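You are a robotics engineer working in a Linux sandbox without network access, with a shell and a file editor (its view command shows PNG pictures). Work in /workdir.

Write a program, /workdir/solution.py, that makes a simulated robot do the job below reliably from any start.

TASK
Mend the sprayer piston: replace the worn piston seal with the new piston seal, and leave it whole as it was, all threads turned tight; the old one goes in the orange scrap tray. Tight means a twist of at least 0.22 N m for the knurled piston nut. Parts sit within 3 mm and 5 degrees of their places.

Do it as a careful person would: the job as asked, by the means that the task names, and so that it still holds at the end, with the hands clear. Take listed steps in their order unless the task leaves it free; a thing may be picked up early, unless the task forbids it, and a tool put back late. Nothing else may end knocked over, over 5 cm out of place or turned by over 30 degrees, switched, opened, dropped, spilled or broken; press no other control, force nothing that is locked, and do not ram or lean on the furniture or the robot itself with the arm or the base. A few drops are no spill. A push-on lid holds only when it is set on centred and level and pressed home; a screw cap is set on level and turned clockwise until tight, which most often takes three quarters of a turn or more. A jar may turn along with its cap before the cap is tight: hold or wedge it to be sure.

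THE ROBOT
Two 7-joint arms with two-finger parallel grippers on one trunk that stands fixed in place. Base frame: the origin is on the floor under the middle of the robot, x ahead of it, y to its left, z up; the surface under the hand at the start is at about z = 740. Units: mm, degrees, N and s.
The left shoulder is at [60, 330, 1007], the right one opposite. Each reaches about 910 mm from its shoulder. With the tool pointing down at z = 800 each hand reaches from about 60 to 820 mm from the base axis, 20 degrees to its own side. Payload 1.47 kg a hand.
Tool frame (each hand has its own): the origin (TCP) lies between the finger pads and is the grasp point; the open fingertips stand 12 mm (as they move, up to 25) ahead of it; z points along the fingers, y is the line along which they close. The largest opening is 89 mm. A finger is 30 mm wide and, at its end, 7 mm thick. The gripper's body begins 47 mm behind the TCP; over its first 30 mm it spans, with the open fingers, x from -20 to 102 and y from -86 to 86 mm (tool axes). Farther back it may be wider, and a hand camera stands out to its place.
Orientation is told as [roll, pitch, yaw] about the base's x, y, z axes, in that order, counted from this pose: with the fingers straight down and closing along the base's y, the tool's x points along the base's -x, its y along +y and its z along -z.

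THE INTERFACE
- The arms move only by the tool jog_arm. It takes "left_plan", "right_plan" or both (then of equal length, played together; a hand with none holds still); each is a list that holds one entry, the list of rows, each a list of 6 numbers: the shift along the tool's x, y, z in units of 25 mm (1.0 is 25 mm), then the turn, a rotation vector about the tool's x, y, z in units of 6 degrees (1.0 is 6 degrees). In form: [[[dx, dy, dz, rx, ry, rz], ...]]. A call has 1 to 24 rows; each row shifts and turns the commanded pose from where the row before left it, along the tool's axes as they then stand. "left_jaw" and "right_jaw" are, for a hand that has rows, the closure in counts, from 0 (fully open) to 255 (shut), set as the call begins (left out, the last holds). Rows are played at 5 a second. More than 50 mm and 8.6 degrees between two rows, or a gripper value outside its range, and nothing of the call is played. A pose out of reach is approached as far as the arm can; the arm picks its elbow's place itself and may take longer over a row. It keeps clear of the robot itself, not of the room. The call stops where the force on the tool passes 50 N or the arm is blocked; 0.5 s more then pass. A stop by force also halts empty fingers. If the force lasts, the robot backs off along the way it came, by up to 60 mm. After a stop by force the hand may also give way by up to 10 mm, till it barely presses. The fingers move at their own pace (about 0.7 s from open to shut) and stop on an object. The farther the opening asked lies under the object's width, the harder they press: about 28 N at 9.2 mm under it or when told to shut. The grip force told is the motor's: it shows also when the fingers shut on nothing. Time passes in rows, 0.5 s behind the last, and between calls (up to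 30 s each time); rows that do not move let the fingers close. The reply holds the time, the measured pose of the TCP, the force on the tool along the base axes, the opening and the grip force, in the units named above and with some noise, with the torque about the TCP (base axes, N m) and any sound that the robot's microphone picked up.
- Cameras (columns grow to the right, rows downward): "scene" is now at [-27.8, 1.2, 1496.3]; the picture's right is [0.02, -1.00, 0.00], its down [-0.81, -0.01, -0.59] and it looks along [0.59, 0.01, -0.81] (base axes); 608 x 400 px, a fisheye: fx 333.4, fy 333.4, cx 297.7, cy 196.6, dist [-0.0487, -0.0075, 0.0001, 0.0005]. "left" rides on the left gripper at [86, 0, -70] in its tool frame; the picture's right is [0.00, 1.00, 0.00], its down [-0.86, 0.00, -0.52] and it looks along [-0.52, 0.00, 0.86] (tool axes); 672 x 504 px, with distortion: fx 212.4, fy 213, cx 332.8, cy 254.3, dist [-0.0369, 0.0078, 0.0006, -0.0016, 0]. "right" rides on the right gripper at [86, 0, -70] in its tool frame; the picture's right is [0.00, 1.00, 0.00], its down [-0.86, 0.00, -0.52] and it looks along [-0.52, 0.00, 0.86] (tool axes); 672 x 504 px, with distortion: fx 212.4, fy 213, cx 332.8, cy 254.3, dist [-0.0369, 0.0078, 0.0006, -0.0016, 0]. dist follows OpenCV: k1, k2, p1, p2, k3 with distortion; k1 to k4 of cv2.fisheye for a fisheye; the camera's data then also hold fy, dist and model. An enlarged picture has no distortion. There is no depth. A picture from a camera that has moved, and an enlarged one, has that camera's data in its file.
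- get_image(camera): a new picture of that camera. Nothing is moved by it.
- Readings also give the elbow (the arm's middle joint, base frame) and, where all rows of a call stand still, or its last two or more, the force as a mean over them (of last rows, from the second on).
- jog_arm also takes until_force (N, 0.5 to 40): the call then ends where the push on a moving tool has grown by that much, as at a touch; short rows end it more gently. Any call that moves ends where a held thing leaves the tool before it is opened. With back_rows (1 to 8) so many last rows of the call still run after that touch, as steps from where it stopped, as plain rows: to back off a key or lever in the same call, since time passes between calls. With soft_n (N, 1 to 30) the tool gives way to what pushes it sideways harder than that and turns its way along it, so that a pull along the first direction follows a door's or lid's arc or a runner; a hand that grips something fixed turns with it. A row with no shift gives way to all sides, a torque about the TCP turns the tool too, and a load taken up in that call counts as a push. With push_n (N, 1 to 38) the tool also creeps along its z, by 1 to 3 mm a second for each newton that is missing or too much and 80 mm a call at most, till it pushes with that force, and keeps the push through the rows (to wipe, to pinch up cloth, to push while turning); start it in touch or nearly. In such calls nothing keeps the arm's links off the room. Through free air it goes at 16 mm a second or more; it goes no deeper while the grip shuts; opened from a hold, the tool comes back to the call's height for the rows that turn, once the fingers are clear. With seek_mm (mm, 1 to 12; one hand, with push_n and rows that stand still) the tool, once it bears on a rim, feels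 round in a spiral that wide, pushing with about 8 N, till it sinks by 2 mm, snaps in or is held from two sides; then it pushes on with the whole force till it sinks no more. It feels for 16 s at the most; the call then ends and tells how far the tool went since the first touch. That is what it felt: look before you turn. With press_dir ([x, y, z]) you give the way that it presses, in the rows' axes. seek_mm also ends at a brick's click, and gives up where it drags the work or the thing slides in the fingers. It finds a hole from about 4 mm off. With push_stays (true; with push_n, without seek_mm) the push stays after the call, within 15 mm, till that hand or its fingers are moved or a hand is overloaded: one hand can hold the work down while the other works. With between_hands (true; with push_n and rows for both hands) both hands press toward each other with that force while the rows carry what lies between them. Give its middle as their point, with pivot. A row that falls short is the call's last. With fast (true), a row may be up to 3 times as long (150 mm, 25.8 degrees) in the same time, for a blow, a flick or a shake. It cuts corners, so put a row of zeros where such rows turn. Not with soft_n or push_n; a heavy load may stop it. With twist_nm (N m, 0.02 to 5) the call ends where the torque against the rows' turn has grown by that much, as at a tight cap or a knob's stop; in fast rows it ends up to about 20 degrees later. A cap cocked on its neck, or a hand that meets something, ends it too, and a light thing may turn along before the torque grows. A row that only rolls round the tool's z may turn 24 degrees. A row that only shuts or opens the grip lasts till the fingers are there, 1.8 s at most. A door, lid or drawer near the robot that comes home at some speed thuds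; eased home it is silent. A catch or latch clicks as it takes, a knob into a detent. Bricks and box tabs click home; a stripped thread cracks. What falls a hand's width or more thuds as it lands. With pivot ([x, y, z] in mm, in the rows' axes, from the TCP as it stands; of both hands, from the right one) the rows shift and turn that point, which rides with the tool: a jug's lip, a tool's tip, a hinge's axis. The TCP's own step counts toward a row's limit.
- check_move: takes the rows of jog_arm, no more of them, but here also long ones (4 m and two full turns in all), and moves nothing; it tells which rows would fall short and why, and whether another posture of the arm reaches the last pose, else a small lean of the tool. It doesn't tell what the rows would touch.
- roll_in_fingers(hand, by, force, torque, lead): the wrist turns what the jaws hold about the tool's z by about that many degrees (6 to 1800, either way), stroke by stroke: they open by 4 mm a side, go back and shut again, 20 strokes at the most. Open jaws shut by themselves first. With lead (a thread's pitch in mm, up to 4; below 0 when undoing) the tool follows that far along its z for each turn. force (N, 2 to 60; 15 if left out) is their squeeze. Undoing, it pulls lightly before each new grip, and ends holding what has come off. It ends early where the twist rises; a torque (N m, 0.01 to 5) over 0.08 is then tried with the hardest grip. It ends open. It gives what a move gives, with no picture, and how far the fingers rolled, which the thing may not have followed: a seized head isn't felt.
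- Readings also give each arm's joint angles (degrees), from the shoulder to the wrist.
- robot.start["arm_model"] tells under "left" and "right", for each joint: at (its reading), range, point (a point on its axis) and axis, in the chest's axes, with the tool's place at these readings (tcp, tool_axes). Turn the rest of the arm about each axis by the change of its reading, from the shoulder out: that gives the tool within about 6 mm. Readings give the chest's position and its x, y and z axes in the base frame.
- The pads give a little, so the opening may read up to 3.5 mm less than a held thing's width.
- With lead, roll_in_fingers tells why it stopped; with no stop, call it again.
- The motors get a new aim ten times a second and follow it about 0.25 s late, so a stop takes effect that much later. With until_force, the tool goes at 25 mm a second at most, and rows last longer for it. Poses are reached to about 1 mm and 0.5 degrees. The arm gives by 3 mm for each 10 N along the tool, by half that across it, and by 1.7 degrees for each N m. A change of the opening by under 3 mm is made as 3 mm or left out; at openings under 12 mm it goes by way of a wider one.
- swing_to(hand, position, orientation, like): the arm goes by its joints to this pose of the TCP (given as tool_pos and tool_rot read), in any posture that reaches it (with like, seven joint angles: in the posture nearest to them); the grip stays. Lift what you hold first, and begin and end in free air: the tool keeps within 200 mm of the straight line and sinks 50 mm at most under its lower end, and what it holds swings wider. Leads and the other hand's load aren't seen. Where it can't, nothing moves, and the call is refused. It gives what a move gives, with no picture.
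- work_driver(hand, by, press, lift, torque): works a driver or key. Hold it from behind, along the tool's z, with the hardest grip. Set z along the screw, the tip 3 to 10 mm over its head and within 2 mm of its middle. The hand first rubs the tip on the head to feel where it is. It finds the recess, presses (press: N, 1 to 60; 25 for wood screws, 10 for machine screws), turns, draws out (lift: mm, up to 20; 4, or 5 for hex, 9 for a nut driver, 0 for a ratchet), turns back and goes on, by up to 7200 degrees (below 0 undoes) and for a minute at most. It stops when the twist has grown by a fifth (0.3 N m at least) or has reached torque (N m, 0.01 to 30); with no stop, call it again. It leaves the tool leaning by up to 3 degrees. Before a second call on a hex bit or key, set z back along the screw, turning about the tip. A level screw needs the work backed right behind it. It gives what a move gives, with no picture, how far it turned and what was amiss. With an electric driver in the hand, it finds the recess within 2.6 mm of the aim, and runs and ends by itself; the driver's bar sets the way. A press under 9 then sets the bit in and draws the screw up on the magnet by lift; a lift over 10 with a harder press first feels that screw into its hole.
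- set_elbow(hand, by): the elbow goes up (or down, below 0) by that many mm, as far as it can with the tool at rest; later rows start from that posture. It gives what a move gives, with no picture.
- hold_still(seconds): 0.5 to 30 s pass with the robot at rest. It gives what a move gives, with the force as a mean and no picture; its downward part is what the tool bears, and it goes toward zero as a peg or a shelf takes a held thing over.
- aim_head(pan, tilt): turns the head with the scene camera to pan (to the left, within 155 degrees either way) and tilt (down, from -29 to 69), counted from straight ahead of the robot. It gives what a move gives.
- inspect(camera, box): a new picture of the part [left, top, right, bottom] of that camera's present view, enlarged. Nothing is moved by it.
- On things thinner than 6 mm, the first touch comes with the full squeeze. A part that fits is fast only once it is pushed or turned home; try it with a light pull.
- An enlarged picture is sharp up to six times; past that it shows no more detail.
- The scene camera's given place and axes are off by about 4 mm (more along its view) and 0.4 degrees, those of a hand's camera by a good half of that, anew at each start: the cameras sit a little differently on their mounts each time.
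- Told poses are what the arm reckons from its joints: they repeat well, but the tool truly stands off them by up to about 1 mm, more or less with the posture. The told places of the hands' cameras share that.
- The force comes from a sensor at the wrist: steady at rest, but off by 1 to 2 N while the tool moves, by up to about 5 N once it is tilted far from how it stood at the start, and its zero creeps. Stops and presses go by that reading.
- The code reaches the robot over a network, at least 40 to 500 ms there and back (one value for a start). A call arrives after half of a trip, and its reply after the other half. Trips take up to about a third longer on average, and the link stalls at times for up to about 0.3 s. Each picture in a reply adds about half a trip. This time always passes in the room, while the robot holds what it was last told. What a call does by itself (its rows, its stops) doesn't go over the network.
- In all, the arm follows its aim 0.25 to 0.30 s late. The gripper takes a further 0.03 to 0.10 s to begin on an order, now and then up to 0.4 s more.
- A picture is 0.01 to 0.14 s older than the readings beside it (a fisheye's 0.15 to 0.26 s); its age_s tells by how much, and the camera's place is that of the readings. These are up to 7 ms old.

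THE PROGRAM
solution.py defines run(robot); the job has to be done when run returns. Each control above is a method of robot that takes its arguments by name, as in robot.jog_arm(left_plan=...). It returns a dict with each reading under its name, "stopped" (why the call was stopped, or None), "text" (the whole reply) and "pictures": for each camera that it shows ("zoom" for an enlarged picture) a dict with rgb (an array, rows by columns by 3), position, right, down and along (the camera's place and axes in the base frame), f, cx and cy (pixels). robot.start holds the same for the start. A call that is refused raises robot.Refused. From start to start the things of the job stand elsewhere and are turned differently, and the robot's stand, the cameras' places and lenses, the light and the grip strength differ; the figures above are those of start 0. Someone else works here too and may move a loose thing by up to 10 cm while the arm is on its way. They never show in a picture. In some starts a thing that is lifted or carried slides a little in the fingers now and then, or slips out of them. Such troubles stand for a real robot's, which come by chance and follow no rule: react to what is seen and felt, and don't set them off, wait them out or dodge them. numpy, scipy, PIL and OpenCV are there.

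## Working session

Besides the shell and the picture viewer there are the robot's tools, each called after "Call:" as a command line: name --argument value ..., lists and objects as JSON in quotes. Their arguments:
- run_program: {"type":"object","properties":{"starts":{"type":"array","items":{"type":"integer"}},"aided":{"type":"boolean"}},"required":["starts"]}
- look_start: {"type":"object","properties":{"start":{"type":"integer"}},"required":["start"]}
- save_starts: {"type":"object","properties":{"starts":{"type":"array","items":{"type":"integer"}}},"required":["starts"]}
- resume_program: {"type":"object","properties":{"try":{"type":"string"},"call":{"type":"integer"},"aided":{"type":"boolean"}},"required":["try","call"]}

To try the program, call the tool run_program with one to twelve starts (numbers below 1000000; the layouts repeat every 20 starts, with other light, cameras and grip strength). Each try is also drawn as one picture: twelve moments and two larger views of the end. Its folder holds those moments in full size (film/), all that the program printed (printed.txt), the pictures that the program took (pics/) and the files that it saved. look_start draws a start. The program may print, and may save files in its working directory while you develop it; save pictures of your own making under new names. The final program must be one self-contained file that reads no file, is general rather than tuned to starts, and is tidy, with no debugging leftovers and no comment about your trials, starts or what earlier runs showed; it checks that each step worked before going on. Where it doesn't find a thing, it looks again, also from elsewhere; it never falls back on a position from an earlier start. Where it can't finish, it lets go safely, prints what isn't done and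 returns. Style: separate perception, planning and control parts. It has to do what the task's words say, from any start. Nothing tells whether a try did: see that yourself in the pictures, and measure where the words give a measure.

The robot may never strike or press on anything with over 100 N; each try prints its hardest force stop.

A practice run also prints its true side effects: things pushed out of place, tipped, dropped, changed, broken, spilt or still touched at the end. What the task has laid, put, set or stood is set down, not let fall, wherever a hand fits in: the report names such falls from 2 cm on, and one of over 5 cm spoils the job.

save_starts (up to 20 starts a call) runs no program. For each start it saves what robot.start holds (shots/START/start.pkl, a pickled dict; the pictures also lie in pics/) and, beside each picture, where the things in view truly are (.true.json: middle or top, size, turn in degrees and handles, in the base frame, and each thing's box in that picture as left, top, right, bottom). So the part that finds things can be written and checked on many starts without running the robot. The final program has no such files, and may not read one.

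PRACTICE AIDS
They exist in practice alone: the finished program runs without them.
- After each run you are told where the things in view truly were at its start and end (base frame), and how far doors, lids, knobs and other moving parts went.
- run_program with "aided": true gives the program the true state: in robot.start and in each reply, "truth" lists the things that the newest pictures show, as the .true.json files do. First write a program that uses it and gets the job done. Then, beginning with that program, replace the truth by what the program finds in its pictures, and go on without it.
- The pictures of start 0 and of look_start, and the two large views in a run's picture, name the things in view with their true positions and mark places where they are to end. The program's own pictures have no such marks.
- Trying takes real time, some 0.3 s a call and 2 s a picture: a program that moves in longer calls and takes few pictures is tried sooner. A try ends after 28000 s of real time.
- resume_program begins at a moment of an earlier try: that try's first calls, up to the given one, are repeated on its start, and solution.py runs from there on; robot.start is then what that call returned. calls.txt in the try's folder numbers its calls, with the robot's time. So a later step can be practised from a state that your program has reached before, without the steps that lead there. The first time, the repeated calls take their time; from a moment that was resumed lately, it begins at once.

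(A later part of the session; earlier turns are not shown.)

View /workdir/v/scenes0.png

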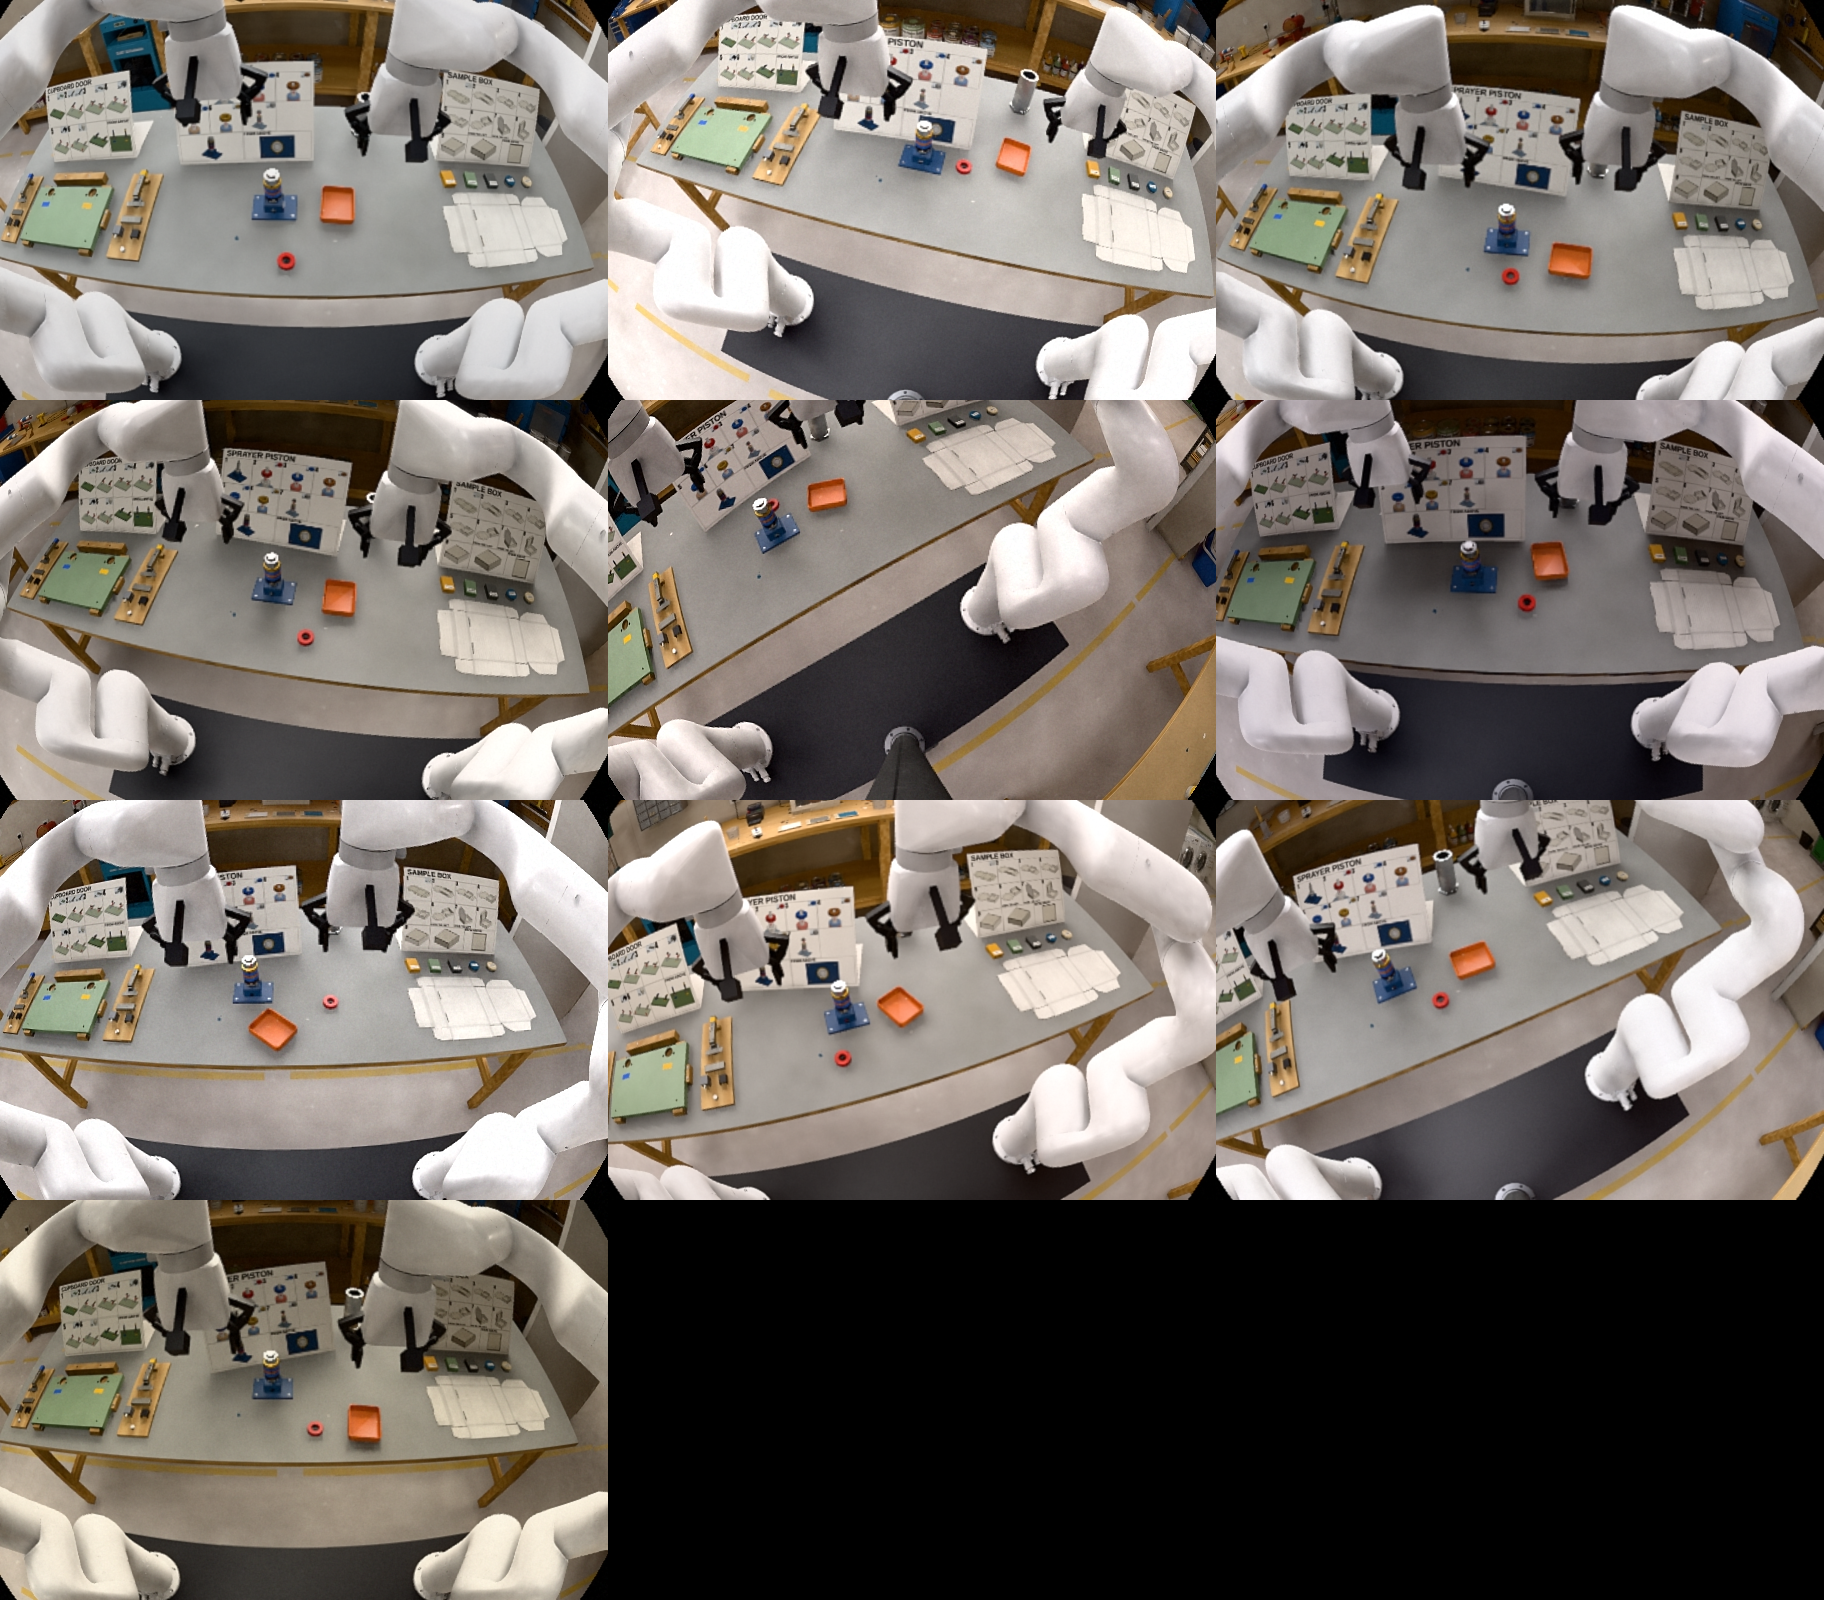

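View /workdir/v/scenes10.png

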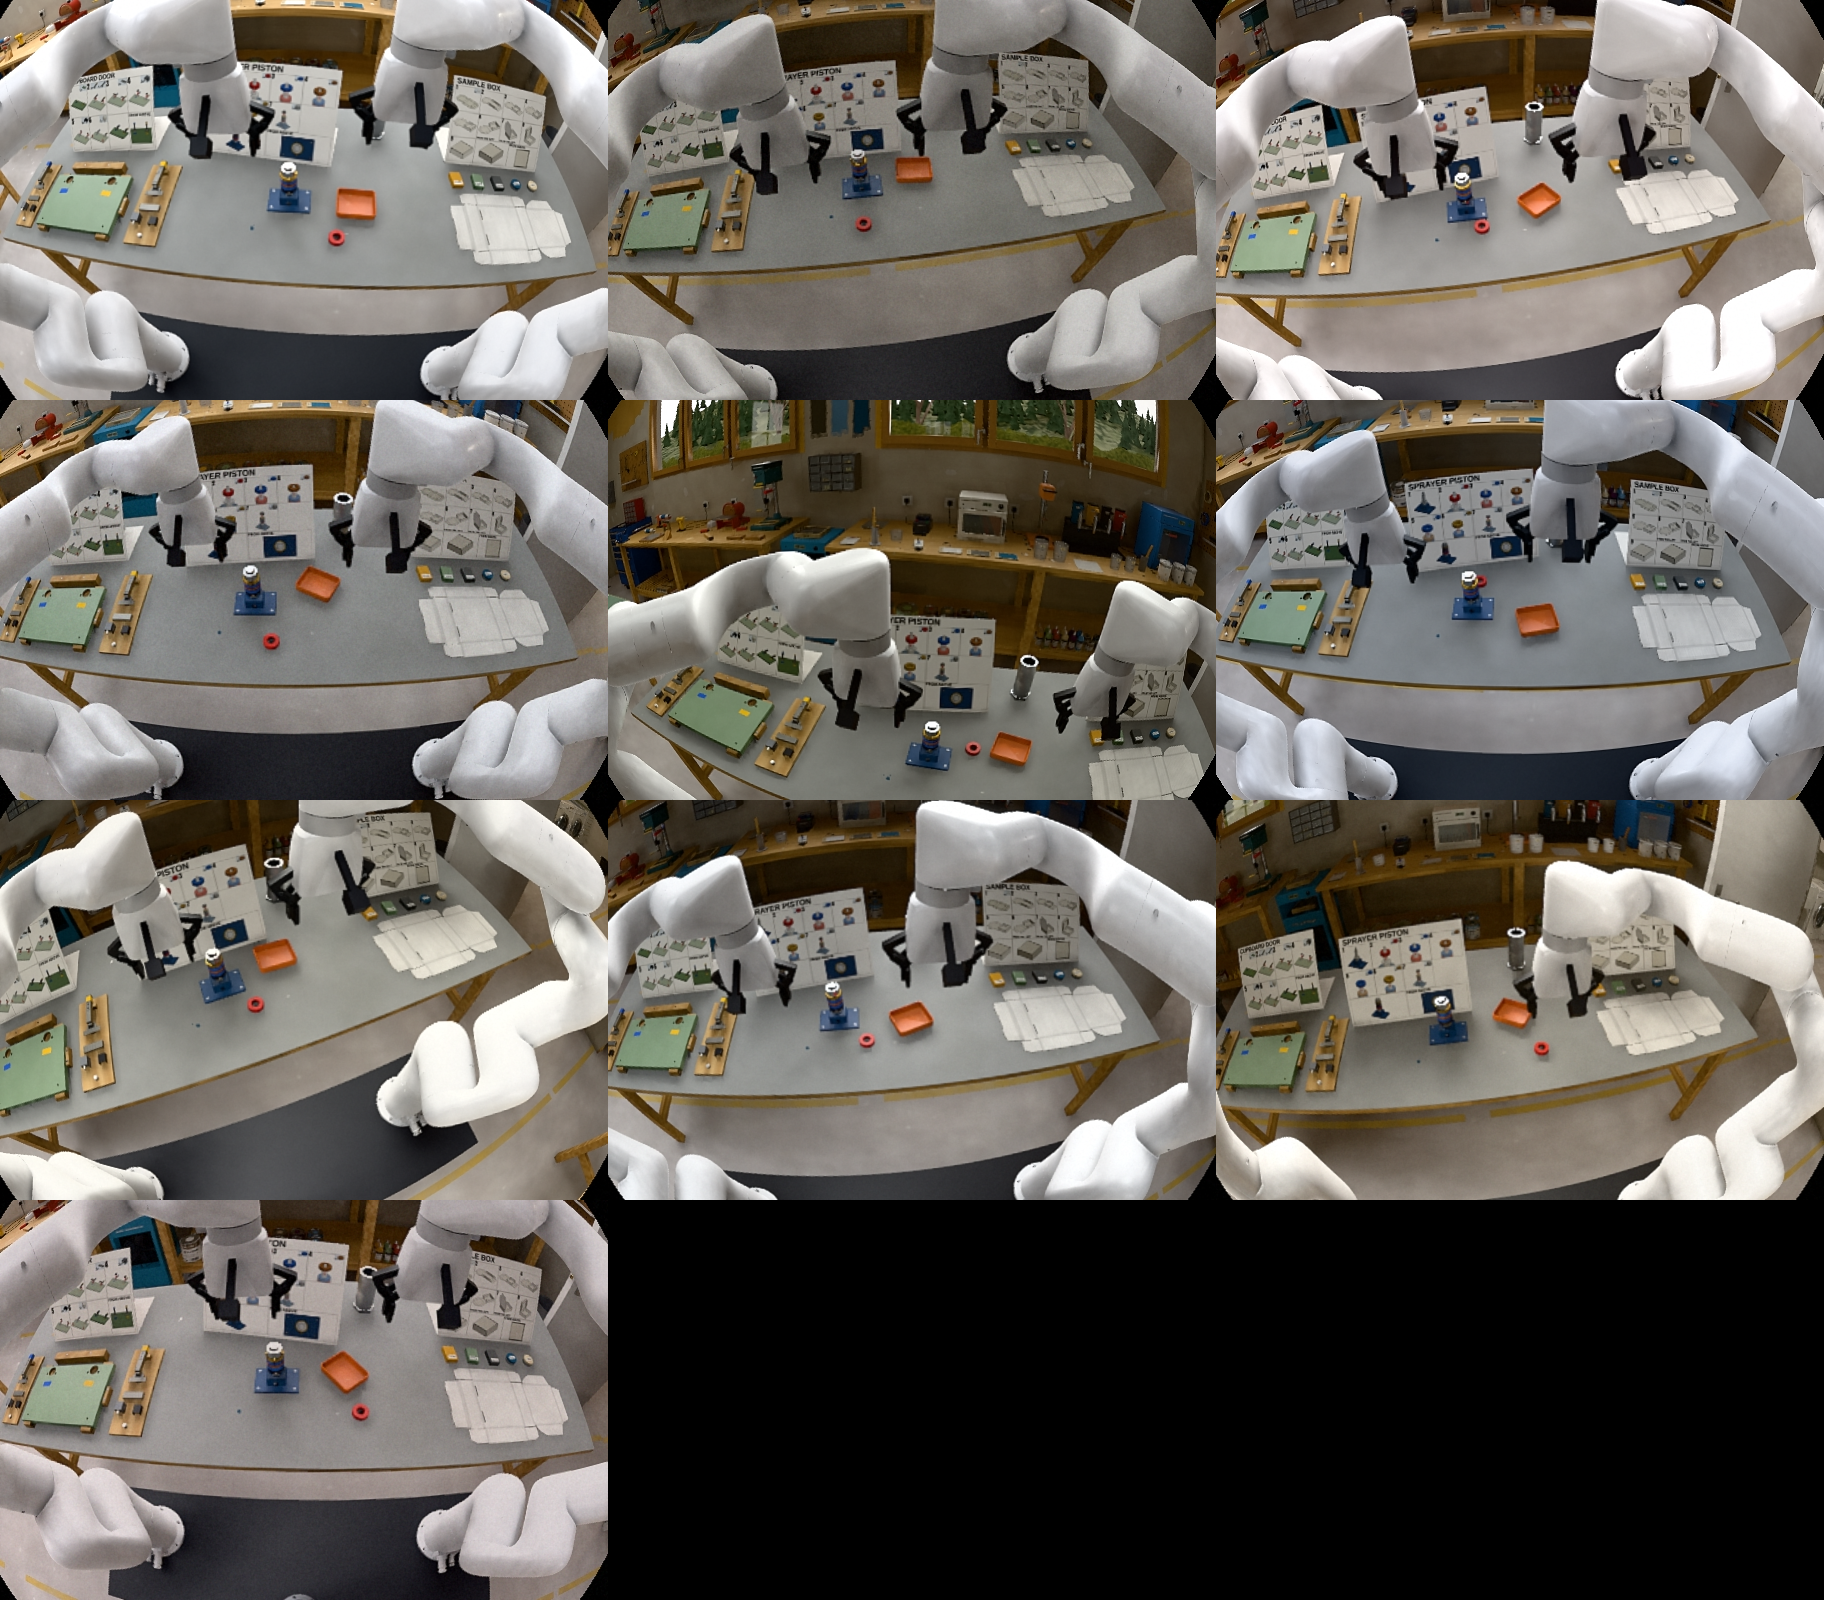

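```bash
cd /workdir && cat > lib0.py <<'EOF'
import numpy as np, cv2
from scipy.spatial.transform import Rotation as Rot
R0=np.diag([-1.,1.,-1.])
def rpy2R(rpy): return Rot.from_euler('xyz',rpy,degrees=True).as_matrix()@R0
class Bot:
    def __init__(s,robot):
        s.r=robot; s.last=robot.start
    def pose(s,h): return np.array(s.last[h+'_tool_pos'],float), rpy2R(s.last[h+'_tool_rot'])
    def rows(s,h,p,R,step=40.,ang=8.):
        p0,Rc=s.pose(h); p=np.array(p,float)
        rv=Rot.from_matrix(Rc.T@R).as_rotvec(degrees=True)
        n=max(1,int(np.ceil(max(np.linalg.norm(p-p0)/step,np.linalg.norm(rv)/ang))))
        out=[];dR=Rot.from_rotvec(rv/n,degrees=True).as_matrix()
        for i in range(n):
            out.append([float(v) for v in list(Rc.T@(p-p0)/n/25)+list(rv/n/6)]); Rc=Rc@dR
        return out
    def jog(s,h,rows,jaw=None,**kw):
        a={h+'_plan':[rows]}
        if jaw is not None: a[h+'_jaw']=int(jaw)
        s.last=s.r.jog_arm(**a,**kw); return s.last
    def move(s,h,p,rpy=(0,0,0),jaw=None,step=40.,**kw):
        rows=s.rows(h,p,rpy2R(rpy),step)
        for i in range(0,len(rows),24):
            r=s.jog(h,rows[i:i+24],jaw,**kw)
            if r['stopped']: break
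        s.show(h); return r
    def show(s,h,tag=''):
        r=s.last
        print(tag,'t',r['time'],h,r[h+'_tool_pos'],r[h+'_tool_rot'],'F',r[h+'_force'],'T',r[h+'_torque'],'w',r[h+'_gripper_width'],r[h+'_finger_force'],'stop',r['stopped'],list(r.get('pictures',{})))
def truth(r,name):
    return [t for t in r['truth'] if t['name']==name]
EOF
cat lib0.py > solution.py && cat >> solution.py <<'EOF'
def run(robot):
    b=Bot(robot)
    print(type(robot.start['truth']), robot.start['truth'])
    c=np.array([490,70,0.])
    r=b.move('right',[360,-300,1110])
    print(r['text'])
    r=b.move('left',[400,330,1110])
    r=robot.aim_head(pan=5,tilt=40); print(r['text'])
    robot.get_image(camera='scene')
    robot.inspect(camera='scene',box=[220,120,400,260])
    r=b.move('left',[480,100,1010],(0,-35,0))
    r=robot.get_image(camera='left'); print(r['text'])
    r=robot.inspect(camera='left',box=[170,100,500,350]); print(r['text'])
    r=b.move('left',[400,70,950],(0,-35,0))
    r=b.move('left',[420,70,850],(0,-45,0))
    robot.get_image(camera='left')
    r=b.move('left',[420,70,950],(0,0,0))
    r=b.move('left',[490,70,930],(0,0,0))
    robot.get_image(camera='left')
    robot.inspect(camera='left',box=[250,150,420,320])
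EOF
```

```text
(no output)
```

Call:
run_program --starts '[0]' --aided true

```text
start 0: the program ran to its end; ended at 14 s after 15 calls; force stops 0; side effects: none; picture: runs/002_start0/film.png
truly, at the start (base frame, mm): new piston seal middle [328.0, 33.0, 747.0], turned -145.0 degrees; blue packing ring middle [490.0, 70.0, 821.0], turned -90.0 degrees; leather packing ring middle [490.0, 70.0, 832.0], turned -90.0 degrees; blue packing ring middle [490.0, 70.0, 843.0], turned -90.0 degrees; brass gland middle [490.0, 70.0, 855.0], turned -90.0 degrees; knurled piston nut middle [490.0, 70.0, 875.0], turned -90.0 degrees; worn piston seal middle [490.0, 70.0, 809.0], turned -90.0 degrees; scrap top [495.0, -100.0, 744.0], turned 176.0 degrees; orange scrap tray middle [495.0, -100.0, 752.0], turned 176.0 degrees
truly, at the end (base frame, mm): new piston seal middle [328.0, 33.0, 747.0], turned -145.0 degrees; blue packing ring middle [490.0, 70.0, 821.0], turned -90.0 degrees; leather packing ring middle [490.0, 70.0, 832.0], turned -90.0 degrees; blue packing ring middle [490.0, 70.0, 843.0], turned -90.0 degrees; brass gland middle [490.0, 70.0, 855.0], turned -90.0 degrees; knurled piston nut middle [490.0, 70.0, 875.0], turned -90.0 degrees; worn piston seal middle [490.0, 70.0, 809.0], turned -90.0 degrees; scrap top [495.0, -100.0, 744.0], turned 176.0 degrees; orange scrap tray middle [495.0, -100.0, 752.0], turned 176.0 degrees; leaflet middle [751.0, 176.0, 873.0], turned -88.0 degrees; white sample box inner wall middle [425.0, -439.0, 741.0], turned to 0.0 degrees (shut 90.0, open 0.0); white sample box wall top middle [425.0, -466.0, 741.0], turned to -0.0 degrees (shut 90.0, open 0.0); white sample box right front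 ear middle [320.0, -491.0, 741.0], turned to -0.0 degrees (shut 90.0, open 0.0); white sample box front wall middle [425.0, -493.0, 741.0], turned to -0.0 degrees (shut 90.0, open 0.0); sprayer pump barrel middle [804.0, -207.0, 815.0], turned -60.0 degrees; arm cover middle [380.0, 456.0, 757.0], turned -90.0 degrees
truly, parts that move: white sample box inner wall turns from 90 (shut) to 0 (open) degrees: 0 at the start, 0 to 0 on the way, 0 at the end; white sample box wall top turns from 90 (shut) to 0 (open) degrees: -0 at the start, -0 to -0 on the way, -0 at the end; white sample box right front ear turns from 90 (shut) to 0 (open) degrees: -0 at the start, -0 to -0 on the way, -0 at the end; white sample box front wall turns from 90 (shut) to 0 (open) degrees: -0 at the start, -0 to -0 on the way, -0 at the end; white sample box left front ear turns from 90 (shut) to 0 (open) degrees: -0 at the start, -0 to -0 on the way, -0 at the end
range scrap tray', 'centre': [495.0, -100.0, 752.0], 'size': [110.0, 90.0, 25.0], 'yaw': 176.0, 'tilt': 0, 'foot_top_z': [740.0, 765.0]}]
 t 1.4 right [359.8, -300.5, 1109.8] [0.1, 0.0, 0.1] F [0.2, 0.3, -0.1] T [-0.02, 0.03, 0.0] w 88.8 0.1 stop None []
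time: 1.4
left_tool_pos: [368.0, 133.6, 1170.0]
left_tool_rot: [0.0, 0.0, 0.1]
left_force: [0.1, 0.3, 0.1]
left_torque: [-0.05, 0.01, 0.0]
left_gripper_width: 88.8
left_finger_force: 0.0
left_joint angles: [53.8, -19.2, -16.1, 101.8, -5.3, 96.7, -142.0]
left_elbow: [42.9, 377.9, 1300.0]
right_tool_pos: [359.8, -300.5, 1109.8]
right_tool_rot: [0.1, 0.0, 0.1]
right_force: [0.2, 0.3, -0.1]
right_torque: [-0.02, 0.03, 0.0]
right_gripper_width: 88.8
right_finger_force: 0.1
right_joint angles: [53.8, -41.7, -30.2, 122.6, -19.5, 94.6, -151.5]
right_elbow: [-14.0, -476.1, 1256.0]
right joints allow a turn about the tool's z of: [360.0, -90.0]
chest position: [0.1, 0.2, 1007.0]
chest axes: [[1.0, -0.0001, 0.0], [0.0001, 1.0, -0.0001], [0.0, 0.0001, 1.0]]
head pan, tilt: [0.9, 53.7]
 t 3.3 left [400.7, 329.8, 1110.3] [-0.1, 0.0, 0.0] F [0.7, -0.4, -0.1] T [0.04, 0.07, 0.01] w 88.8 0.0 stop None []
time: 4.6
left_tool_pos: [400.4, 330.0, 1109.6]
left_tool_rot: [0.0, 0.0, 0.1]
left_force: [0.2, -0.1, 0.0]
left_torque: [0.02, 0.01, 0.01]
left_gripper_width: 88.8
left_finger_force: 0.1
left_joint angles: [44.8, -32.3, -31.5, 117.7, -16.3, 90.6, -162.7]
left_elbow: [-5.1, 432.9, 1279.0]
right_tool_pos: [359.8, -299.7, 1110.1]
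right_tool_rot: [0.0, 0.0, 0.1]
right_force: [0.0, 0.0, 0.0]
right_torque: [0.0, -0.01, -0.01]
right_gripper_width: 88.8
right_finger_force: 0.0
right_joint angles: [53.8, -41.6, -30.1, 122.6, -19.5, 94.6, -151.3]
right_elbow: [-13.2, -475.0, 1256.0]
chest position: [0.1, 0.1, 1007.0]
chest axes: [[1.0, 0.0, 0.0], [0.0, 1.0, 0.0], [0.0, 0.0, 1.0]]
head pan, tilt: [4.9, 39.9]
 t 7.1 left [479.4, 100.4, 1008.6] [0.1, -34.9, 0.0] F [-0.3, -0.6, 0.3] T [0.07, -0.03, 0.05] w 88.8 0.1 stop None []
taken
1.96 times; it has an f, cx and cy of its own
 t 9.0 left [399.9, 70.7, 950.3] [0.0, -35.2, 0.0] F [0.0, -0.4, 0.8] T [0.05, 0.06, 0.02] w 88.8 0.0 stop None []
 t 10.4 left [419.9, 68.8, 849.9] [0.0, -44.9, -0.1] F [0.3, -0.4, 0.4] T [0.03, 0.06, 0.01] w 88.8 0.1 stop None []
 t 12.5 left [419.8, 70.5, 950.1] [-0.1, 0.1, -0.1] F [-0.1, -0.1, -0.3] T [0.01, -0.01, -0.01] w 88.8 0.1 stop None []
 t 13.5 left [490.4, 70.7, 930.3] [0.1, 0.1, 0.0] F [0.0, -0.1, 0.1] T [0.0, -0.03, 0.0] w 88.8 0.1 stop None []
```

```bash
cd /workdir && ls -R runs/002_start0 && cat runs/002_start0/calls.txt | cut -c1-250; cat runs/002_start0/pics/*zoom*.json
```

```text
runs/002_start0:
calls.txt
film
film.png
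pics
printed.txt
solution.py

runs/002_start0/film:
00_0s.png
01_0s.png
02_5s.png
03_5s.png
04_5s.png
05_5s.png
06_10s.png
07_10s.png
08_10s.png
09_10s.png
10_14s.png
11_14s.png

runs/002_start0/pics:
000_left.json
000_left.png
000_right.json
000_right.png
000_scene.json
000_scene.png
004_scene.json
004_scene.png
005_zoom.json
005_zoom.png
007_left.json
007_left.png
008_zoom.json
008_zoom.png
012_left.json
012_left.png
015_left.json
015_left.png
016_zoom.json
016_zoom.png
1 1.4 s jog_arm
2 3.3 s jog_arm
3 4.6 s aim_head
4 4.7 s get_image
5 5.0 s inspect
6 7.1 s jog_arm
7 7.2 s get_image
8 7.4 s inspect
9 9.0 s jog_arm
10 10.4 s jog_arm
11 10.5 s get_image
12 12.5 s jog_arm
13 13.5 s jog_arm
14 13.7 s get_image
15 13.9 s inspect
{"position": [-16.3, 7.4, 1515.6], "right": [0.0858, -0.9963, 0.0], "down": [-0.6396, -0.0551, -0.7668], "along": [0.7639, 0.0658, -0.6419], "f": 1069.9, "cx": 259.9, "cy": 327.0, "age_s": 0.238}{"position": [368.5, 100.2, 1017.4], "right": [0.0006, 1.0, 0.0004], "down": [0.4044, -0.0006, 0.9146], "along": [0.9146, -0.0005, -0.4044], "f": 416.1, "cx": 329.6, "cy": 313.3, "age_s": 0.121}{"position": [404.3, 70.4, 1001.1], "right": [-0.0008, 1.0, 0.0037], "down": [0.8558, -0.0012, 0.5173], "along": [0.5173, 0.0036, -0.8558], "f": 624.9, "cx": 328.5, "cy": 310.9, "age_s": 0.108}
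```

View /workdir/runs/002_start0/film.png

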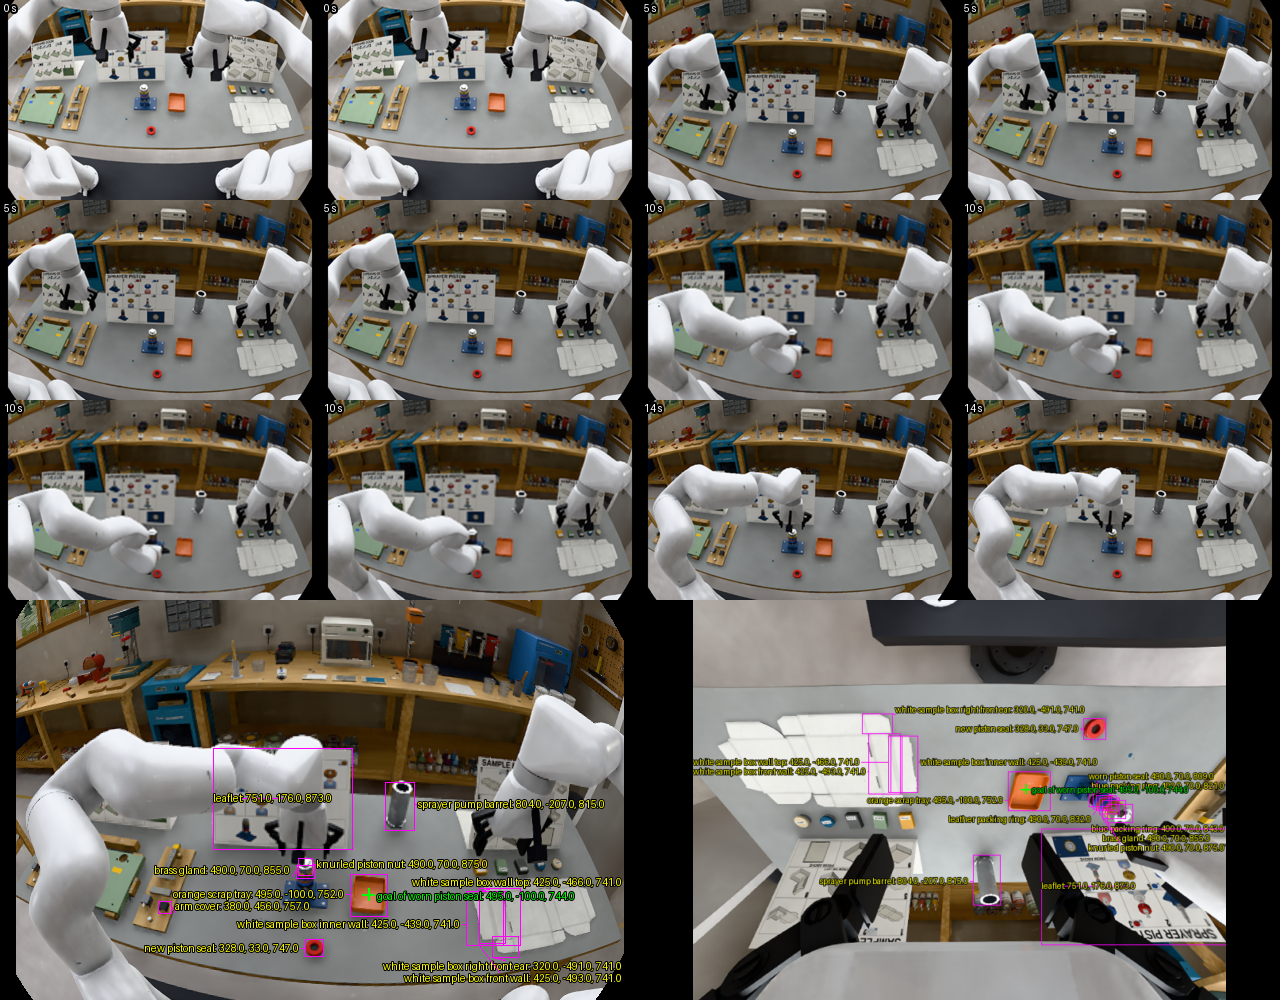

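View /workdir/runs/002_start0/pics/005_zoom.png

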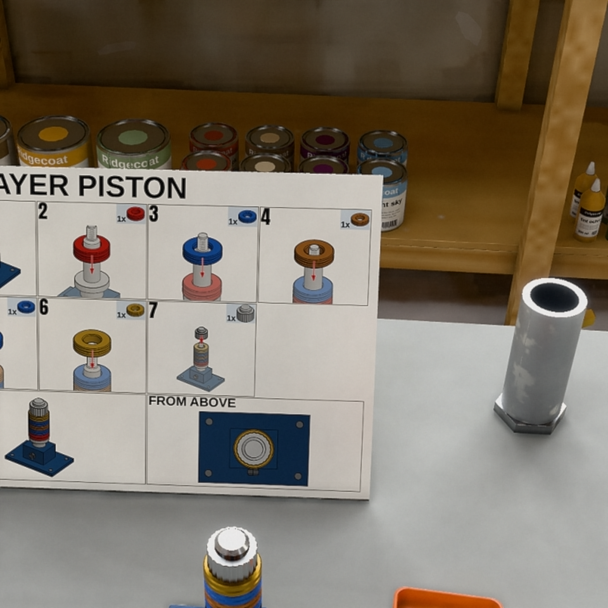

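View /workdir/runs/002_start0/pics/008_zoom.png

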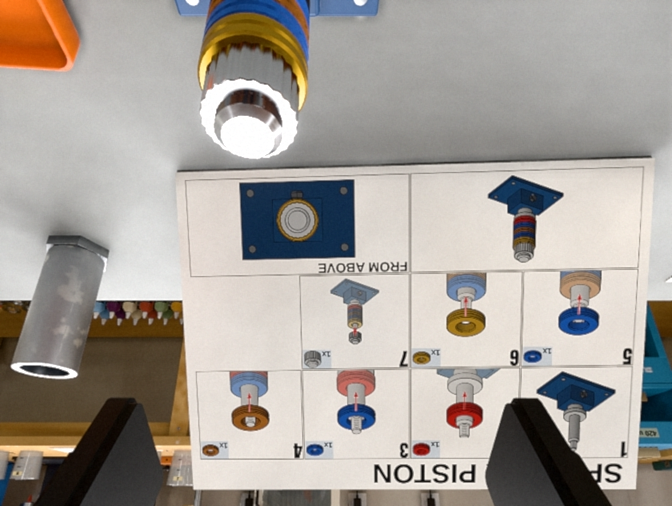

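View /workdir/runs/002_start0/pics/012_left.png

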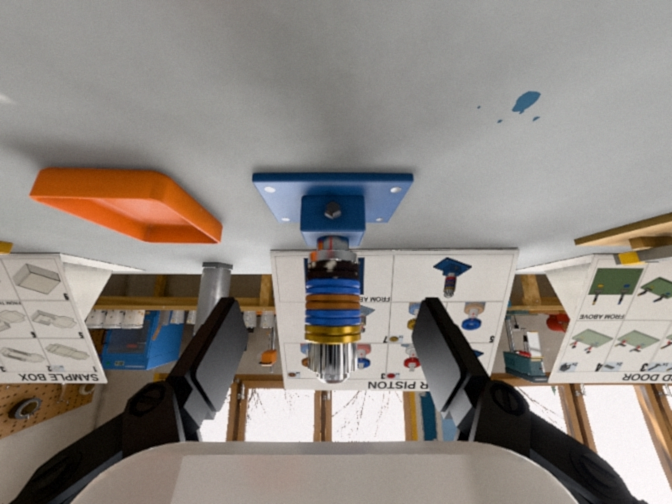

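View /workdir/runs/002_start0/pics/015_left.png

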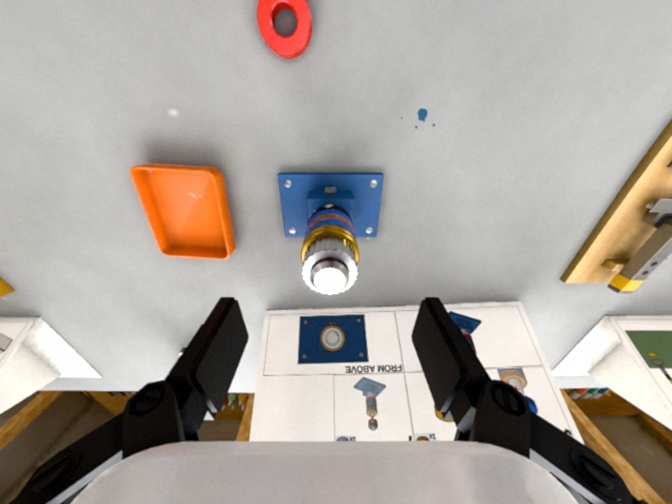

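View /workdir/runs/002_start0/pics/016_zoom.png

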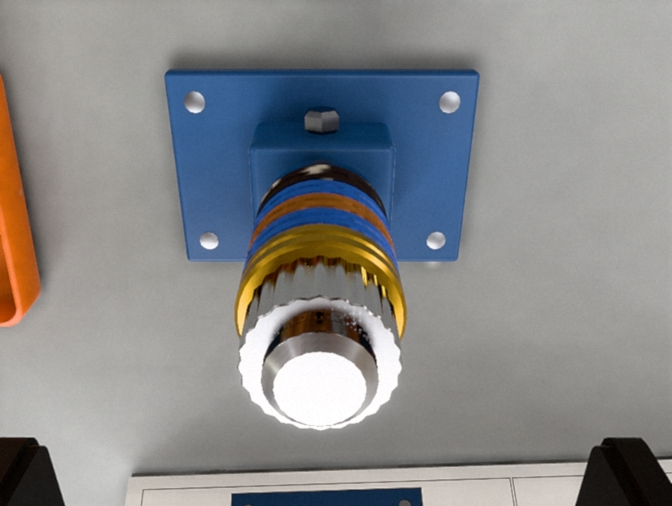

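```bash
cd /workdir && cat lib0.py > solution.py && cat >> solution.py <<'EOF'
def run(robot):
    b=Bot(robot)
    r=b.move('right',[360,-300,1110])
    r=b.move('left',[400,200,950])
    r=b.move('left',[400,200,790])
    Z=[0]*6
    for jaw in [0,40,80,100,120,130,140,160,200,255]:
        b.jog('left',[Z],jaw); 
        w=b.last['left_gripper_width']
        b.move('left',[400,200,772])
        b.jog('left',[[0,0,0.04,0,0,0]]*24,until_force=3)
        print(jaw,w,b.last['left_tool_pos'],b.last['left_force'],b.last['stopped'])
        b.last=robot.hold_still(seconds=0.5)
        print('    ',b.last['left_tool_pos'],b.last['left_force'],b.last['left_gripper_width'])
        b.move('left',[400,200,790])
    print(b.last['text'])
    r=b.move('left',[400,200,950],jaw=0)
    r=b.move('left',[420,70,950],(0,-45,0))
    r=b.move('left',[440,70,840],(0,-50,0))
    robot.get_image(camera='left')
    robot.inspect(camera='left',box=[240,190,430,420])
    r=b.move('left',[420,70,950],(0,-45,0))
    r=b.move('left',[560,170,1000],(0,-35,0))
    robot.inspect(camera='left',box=[170,140,500,390])
    robot.inspect(camera='left',box=[170,240,340,390])
    robot.inspect(camera='left',box=[330,240,500,390])
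EOF
```

```text
(no output)
```

Call:
run_program --starts '[0]' --aided true

```text
start 0: the program ran to its end; ended at 88 s after 63 calls; force stops 0; side effects: none; picture: runs/003_start0/film.png
truly, at the start (base frame, mm): new piston seal middle [328.0, 33.0, 747.0], turned -145.0 degrees; blue packing ring middle [490.0, 70.0, 821.0], turned -90.0 degrees; leather packing ring middle [490.0, 70.0, 832.0], turned -90.0 degrees; blue packing ring middle [490.0, 70.0, 843.0], turned -90.0 degrees; brass gland middle [490.0, 70.0, 855.0], turned -90.0 degrees; knurled piston nut middle [490.0, 70.0, 875.0], turned -90.0 degrees; worn piston seal middle [490.0, 70.0, 809.0], turned -90.0 degrees; scrap top [495.0, -100.0, 744.0], turned 176.0 degrees; orange scrap tray middle [495.0, -100.0, 752.0], turned 176.0 degrees
truly, at the end (base frame, mm): new piston seal middle [328.0, 33.0, 747.0], turned -145.0 degrees; blue packing ring middle [490.0, 70.0, 821.0], turned -90.0 degrees; leather packing ring middle [490.0, 70.0, 832.0], turned -90.0 degrees; blue packing ring middle [490.0, 70.0, 843.0], turned -90.0 degrees; brass gland middle [490.0, 70.0, 855.0], turned -90.0 degrees; knurled piston nut middle [490.0, 70.0, 875.0], turned -90.0 degrees; worn piston seal middle [490.0, 70.0, 809.0], turned -90.0 degrees; scrap top [495.0, -100.0, 744.0], turned 176.0 degrees; leaflet middle [751.0, 176.0, 873.0], turned -88.0 degrees; orange scrap tray middle [495.0, -100.0, 752.0], turned 176.0 degrees; yellow taped hinge middle [535.0, 485.0, 766.0], turned -90.0 degrees; white sample box inner wall middle [425.0, -439.0, 741.0], turned to 0.0 degrees (shut 90.0, open 0.0); white sample box wall top middle [425.0, -466.0, 741.0],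 turned to -0.0 degrees (shut 90.0, open 0.0); arm cover middle [380.0, 456.0, 757.0], turned -90.0 degrees; white sample box right front ear middle [320.0, -491.0, 741.0], turned to -0.0 degrees (shut 90.0, open 0.0); fittings board middle [455.0, 485.0, 752.0], turned -90.0 degrees
truly, parts that move: white sample box inner wall turns from 90 (shut) to 0 (open) degrees: 0 at the start, 0 to 0 on the way, 0 at the end; white sample box wall top turns from 90 (shut) to 0 (open) degrees: -0 at the start, -0 to -0 on the way, -0 at the end; white sample box right front ear turns from 90 (shut) to 0 (open) degrees: -0 at the start, -0 to -0 on the way, -0 at the end; white sample box front wall turns from 90 (shut) to 0 (open) degrees: -0 at the start, -0 to -0 on the way, -0 at the end; white sample box left front ear turns from 90 (shut) to 0 (open) degrees: -0 at the start, -0 to -0 on the way, -0 at the end
764.7] [0.0, 0.3, -0.1] 32.8
 t 63.8 left [400.0, 199.8, 789.7] [0.1, 0.0, 0.1] F [-0.1, 0.0, 0.0] T [0.0, -0.02, 0.0] w 32.8 0.1 stop None []
 t 65.7 left [400.3, 200.0, 772.0] [0.1, 0.1, 0.2] F [-0.2, 0.1, 0.1] T [-0.01, -0.02, 0.0] w 18.8 0.1 stop None []
200 18.8 [400.0, 199.4, 765.2] [-0.1, 0.2, 0.3] stopped in row 9 (left hand): the force on the tool changed by as much as was asked; the commanded pose now lies on the row's line, as far along as the tool got
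     [400.1, 199.4, 765.2] [0.2, 0.2, 0.3] 18.8
 t 70.2 left [399.3, 200.6, 789.7] [0.1, 0.1, -0.3] F [-0.3, -0.2, -0.4] T [0.03, -0.03, -0.01] w 18.8 0.0 stop None []
 t 72.3 left [399.4, 200.5, 771.9] [0.2, -0.1, 0.2] F [-0.4, 0.4, -0.1] T [-0.06, -0.04, 0.0] w 0.0 22.6 stop None []
255 0.0 [399.9, 199.2, 764.4] [0.0, 0.0, 0.1] stopped in row 10 (left hand): the force on the tool changed by as much as was asked; the commanded pose now lies on the row's line, as far along as the tool got
     [399.9, 199.1, 764.4] [0.1, -0.1, -0.1] 0.0
 t 76.9 left [400.0, 201.0, 789.5] [-0.3, -0.2, -0.4] F [-0.4, 0.0, -0.1] T [0.01, -0.06, -0.01] w 0.0 22.9 stop None []
time: 76.9
left_tool_pos: [400.0, 201.0, 789.5]
left_tool_rot: [-0.3, -0.2, -0.4]
left_force: [-0.4, 0.0, -0.1]
left_torque: [0.01, -0.06, -0.01]
left_gripper_width: 0.0
left_finger_force: 22.9
left_joint angles: [45.7, 0.4, -25.0, 151.0, 0.8, 28.3, -160.3]
left_elbow: [111.0, 310.1, 1300.0]
right_tool_pos: [359.7, -300.0, 1110.1]
right_tool_rot: [0.0, 0.0, 0.1]
right_force: [0.3, 0.2, -0.3]
right_torque: [-0.02, 0.04, 0.0]
right_gripper_width: 88.8
right_finger_force: 0.1
right_joint angles: [53.8, -41.6, -30.1, 122.6, -19.5, 94.6, -151.3]
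right_elbow: [-13.1, -475.0, 1256.1]
left joints allow a turn about the tool's z of: [10.0, -330.0]
chest position: [0.1, -0.0, 1007.0]
chest axes: [[1.0, 0.0, 0.0], [0.0, 1.0, 0.0001], [0.0, -0.0001, 1.0]]
head pan, tilt: [0.9, 53.7]
 t 78.6 left [400.9, 199.4, 950.5] [0.0, 0.0, 0.1] F [-0.2, 0.0, 0.4] T [0.0, -0.03, 0.0] w 88.5 0.2 stop None []
 t 80.5 left [420.0, 69.7, 949.4] [-0.2, -44.8, 0.4] F [0.1, -0.3, 0.2] T [0.0, 0.01, -0.01] w 88.8 0.0 stop None []
 t 82.5 left [440.2, 71.8, 840.3] [0.4, -49.9, -0.4] F [0.0, -0.4, 0.4] T [0.02, 0.04, 0.02] w 88.8 0.0 stop None []
 t 84.3 left [420.1, 69.3, 950.6] [0.2, -44.9, -0.2] F [-0.1, 0.1, 0.6] T [-0.02, 0.03, -0.04] w 88.8 0.1 stop None []
 t 86.8 left [559.5, 168.9, 999.2] [-0.3, -35.2, 0.1] F [0.0, 0.1, 0.3] T [-0.02, 0.01, -0.03] w 88.8 0.0 stop None []
```

```bash
cd /workdir && grep -v '^ t' runs/003_start0/printed.txt | head -20 | cut -c1-90; ls runs/003_start0/pics
```

```text
0 88.8 [400.6, 199.4, 751.9] [0.1, 0.1, -0.1] stopped in row 22 (left hand): the force on 
     [400.6, 199.4, 751.9] [0.0, 0.1, 0.3] 88.8
40 74.8 [400.3, 200.3, 757.1] [0.2, 0.1, 0.3] stopped in row 17 (left hand): the force on 
     [400.2, 200.2, 757.1] [0.1, 0.2, 0.3] 74.8
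80 60.8 [400.0, 201.1, 760.8] [0.0, 0.2, 0.5] stopped in row 14 (left hand): the force on 
     [400.0, 201.1, 760.8] [0.1, -0.1, 0.2] 60.8
100 54.0 [400.2, 199.7, 762.2] [0.0, -0.2, 0.0] stopped in row 13 (left hand): the force o
     [400.3, 199.7, 762.2] [0.4, -0.1, 0.0] 54.0
120 46.8 [399.9, 199.3, 763.3] [-0.1, -0.3, 0.6] stopped in row 11 (left hand): the force 
     [399.8, 199.4, 763.3] [0.0, -0.3, 0.1] 46.8
130 44.0 [399.4, 200.0, 763.6] [-0.2, 0.0, 0.3] stopped in row 11 (left hand): the force o
     [399.5, 200.1, 763.6] [-0.3, 0.3, 0.4] 44.0
140 40.0 [400.2, 200.2, 764.0] [0.0, 0.0, 0.1] stopped in row 10 (left hand): the force on
     [400.2, 200.1, 764.0] [0.0, 0.2, 0.2] 40.0
160 32.8 [399.1, 200.3, 764.7] [0.2, 0.1, 0.0] stopped in row 10 (left hand): the force on
     [399.2, 200.2, 764.7] [0.0, 0.3, -0.1] 32.8
200 18.8 [400.0, 199.4, 765.2] [-0.1, 0.2, 0.3] stopped in row 9 (left hand): the force on
     [400.1, 199.4, 765.2] [0.2, 0.2, 0.3] 18.8
255 0.0 [399.9, 199.2, 764.4] [0.0, 0.0, 0.1] stopped in row 10 (left hand): the force on 
     [399.9, 199.1, 764.4] [0.1, -0.1, -0.1] 0.0
000_left.json
000_left.png
000_right.json
000_right.png
000_scene.json
000_scene.png
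069_left.json
069_left.png
070_zoom.json
070_zoom.png
074_zoom.json
074_zoom.png
075_zoom.json
075_zoom.png
076_zoom.json
076_zoom.png
```

View /workdir/runs/003_start0/pics/070_zoom.png

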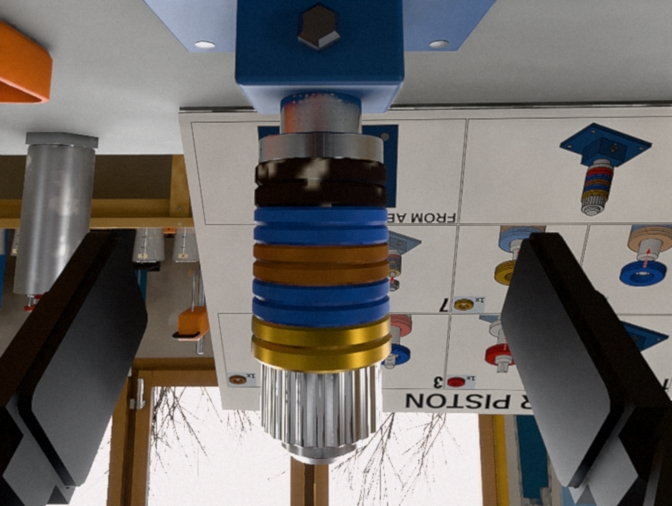

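View /workdir/runs/003_start0/pics/074_zoom.png

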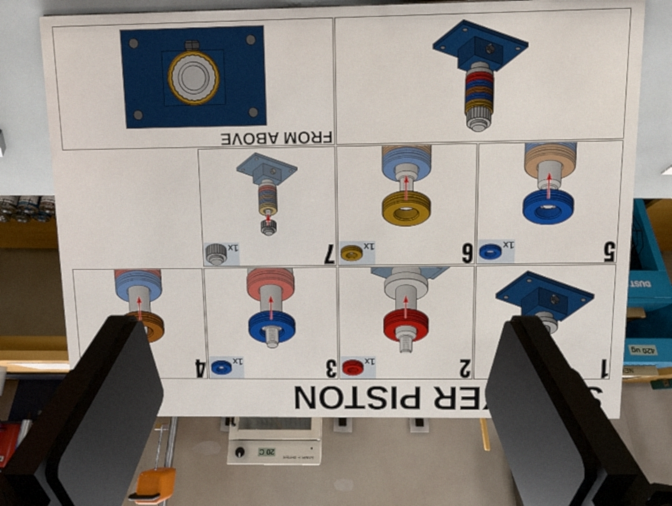

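```bash
cd /workdir && cat lib0.py > solution.py && cat >> solution.py <<'EOF'
def tr(r,n):
    for t in r.get('truth',[]):
        if n in t['name']: print('     TRUE',t['name'],t.get('centre'),t.get('yaw'),t.get('tilt'))
def run(robot):
    b=Bot(robot)
    Z=[0]*6
    r=b.move('right',[400,-150,950],(0,-50,65))
    r=b.move('right',[430,-60,860],(0,-55,65))
    r=b.move('left',[490,70,950],jaw=90)
    r=b.move('left',[490,70,888.5])
    b.last=robot.hold_still(seconds=0.5); b.show('left')
    robot.get_image(camera='right')
    robot.get_image(camera='left')
    for i in range(12):
        r=b.last=robot.roll_in_fingers(hand='left',by=-180,force=30,lead=-2)
        b.show('left'); print([l for l in r['text'].split('\n') if not l.startswith(('left_','right_','chest','head','time'))], [k for k in r if not k.startswith(('left_','right_','chest','head','time'))])
        r=robot.inspect(camera='right',box=[250,200,420,370]); tr(r,'nut')
        if b.last['left_gripper_width']<39 and b.last['left_finger_force']>3: break
EOF
```

```text
(no output)
```

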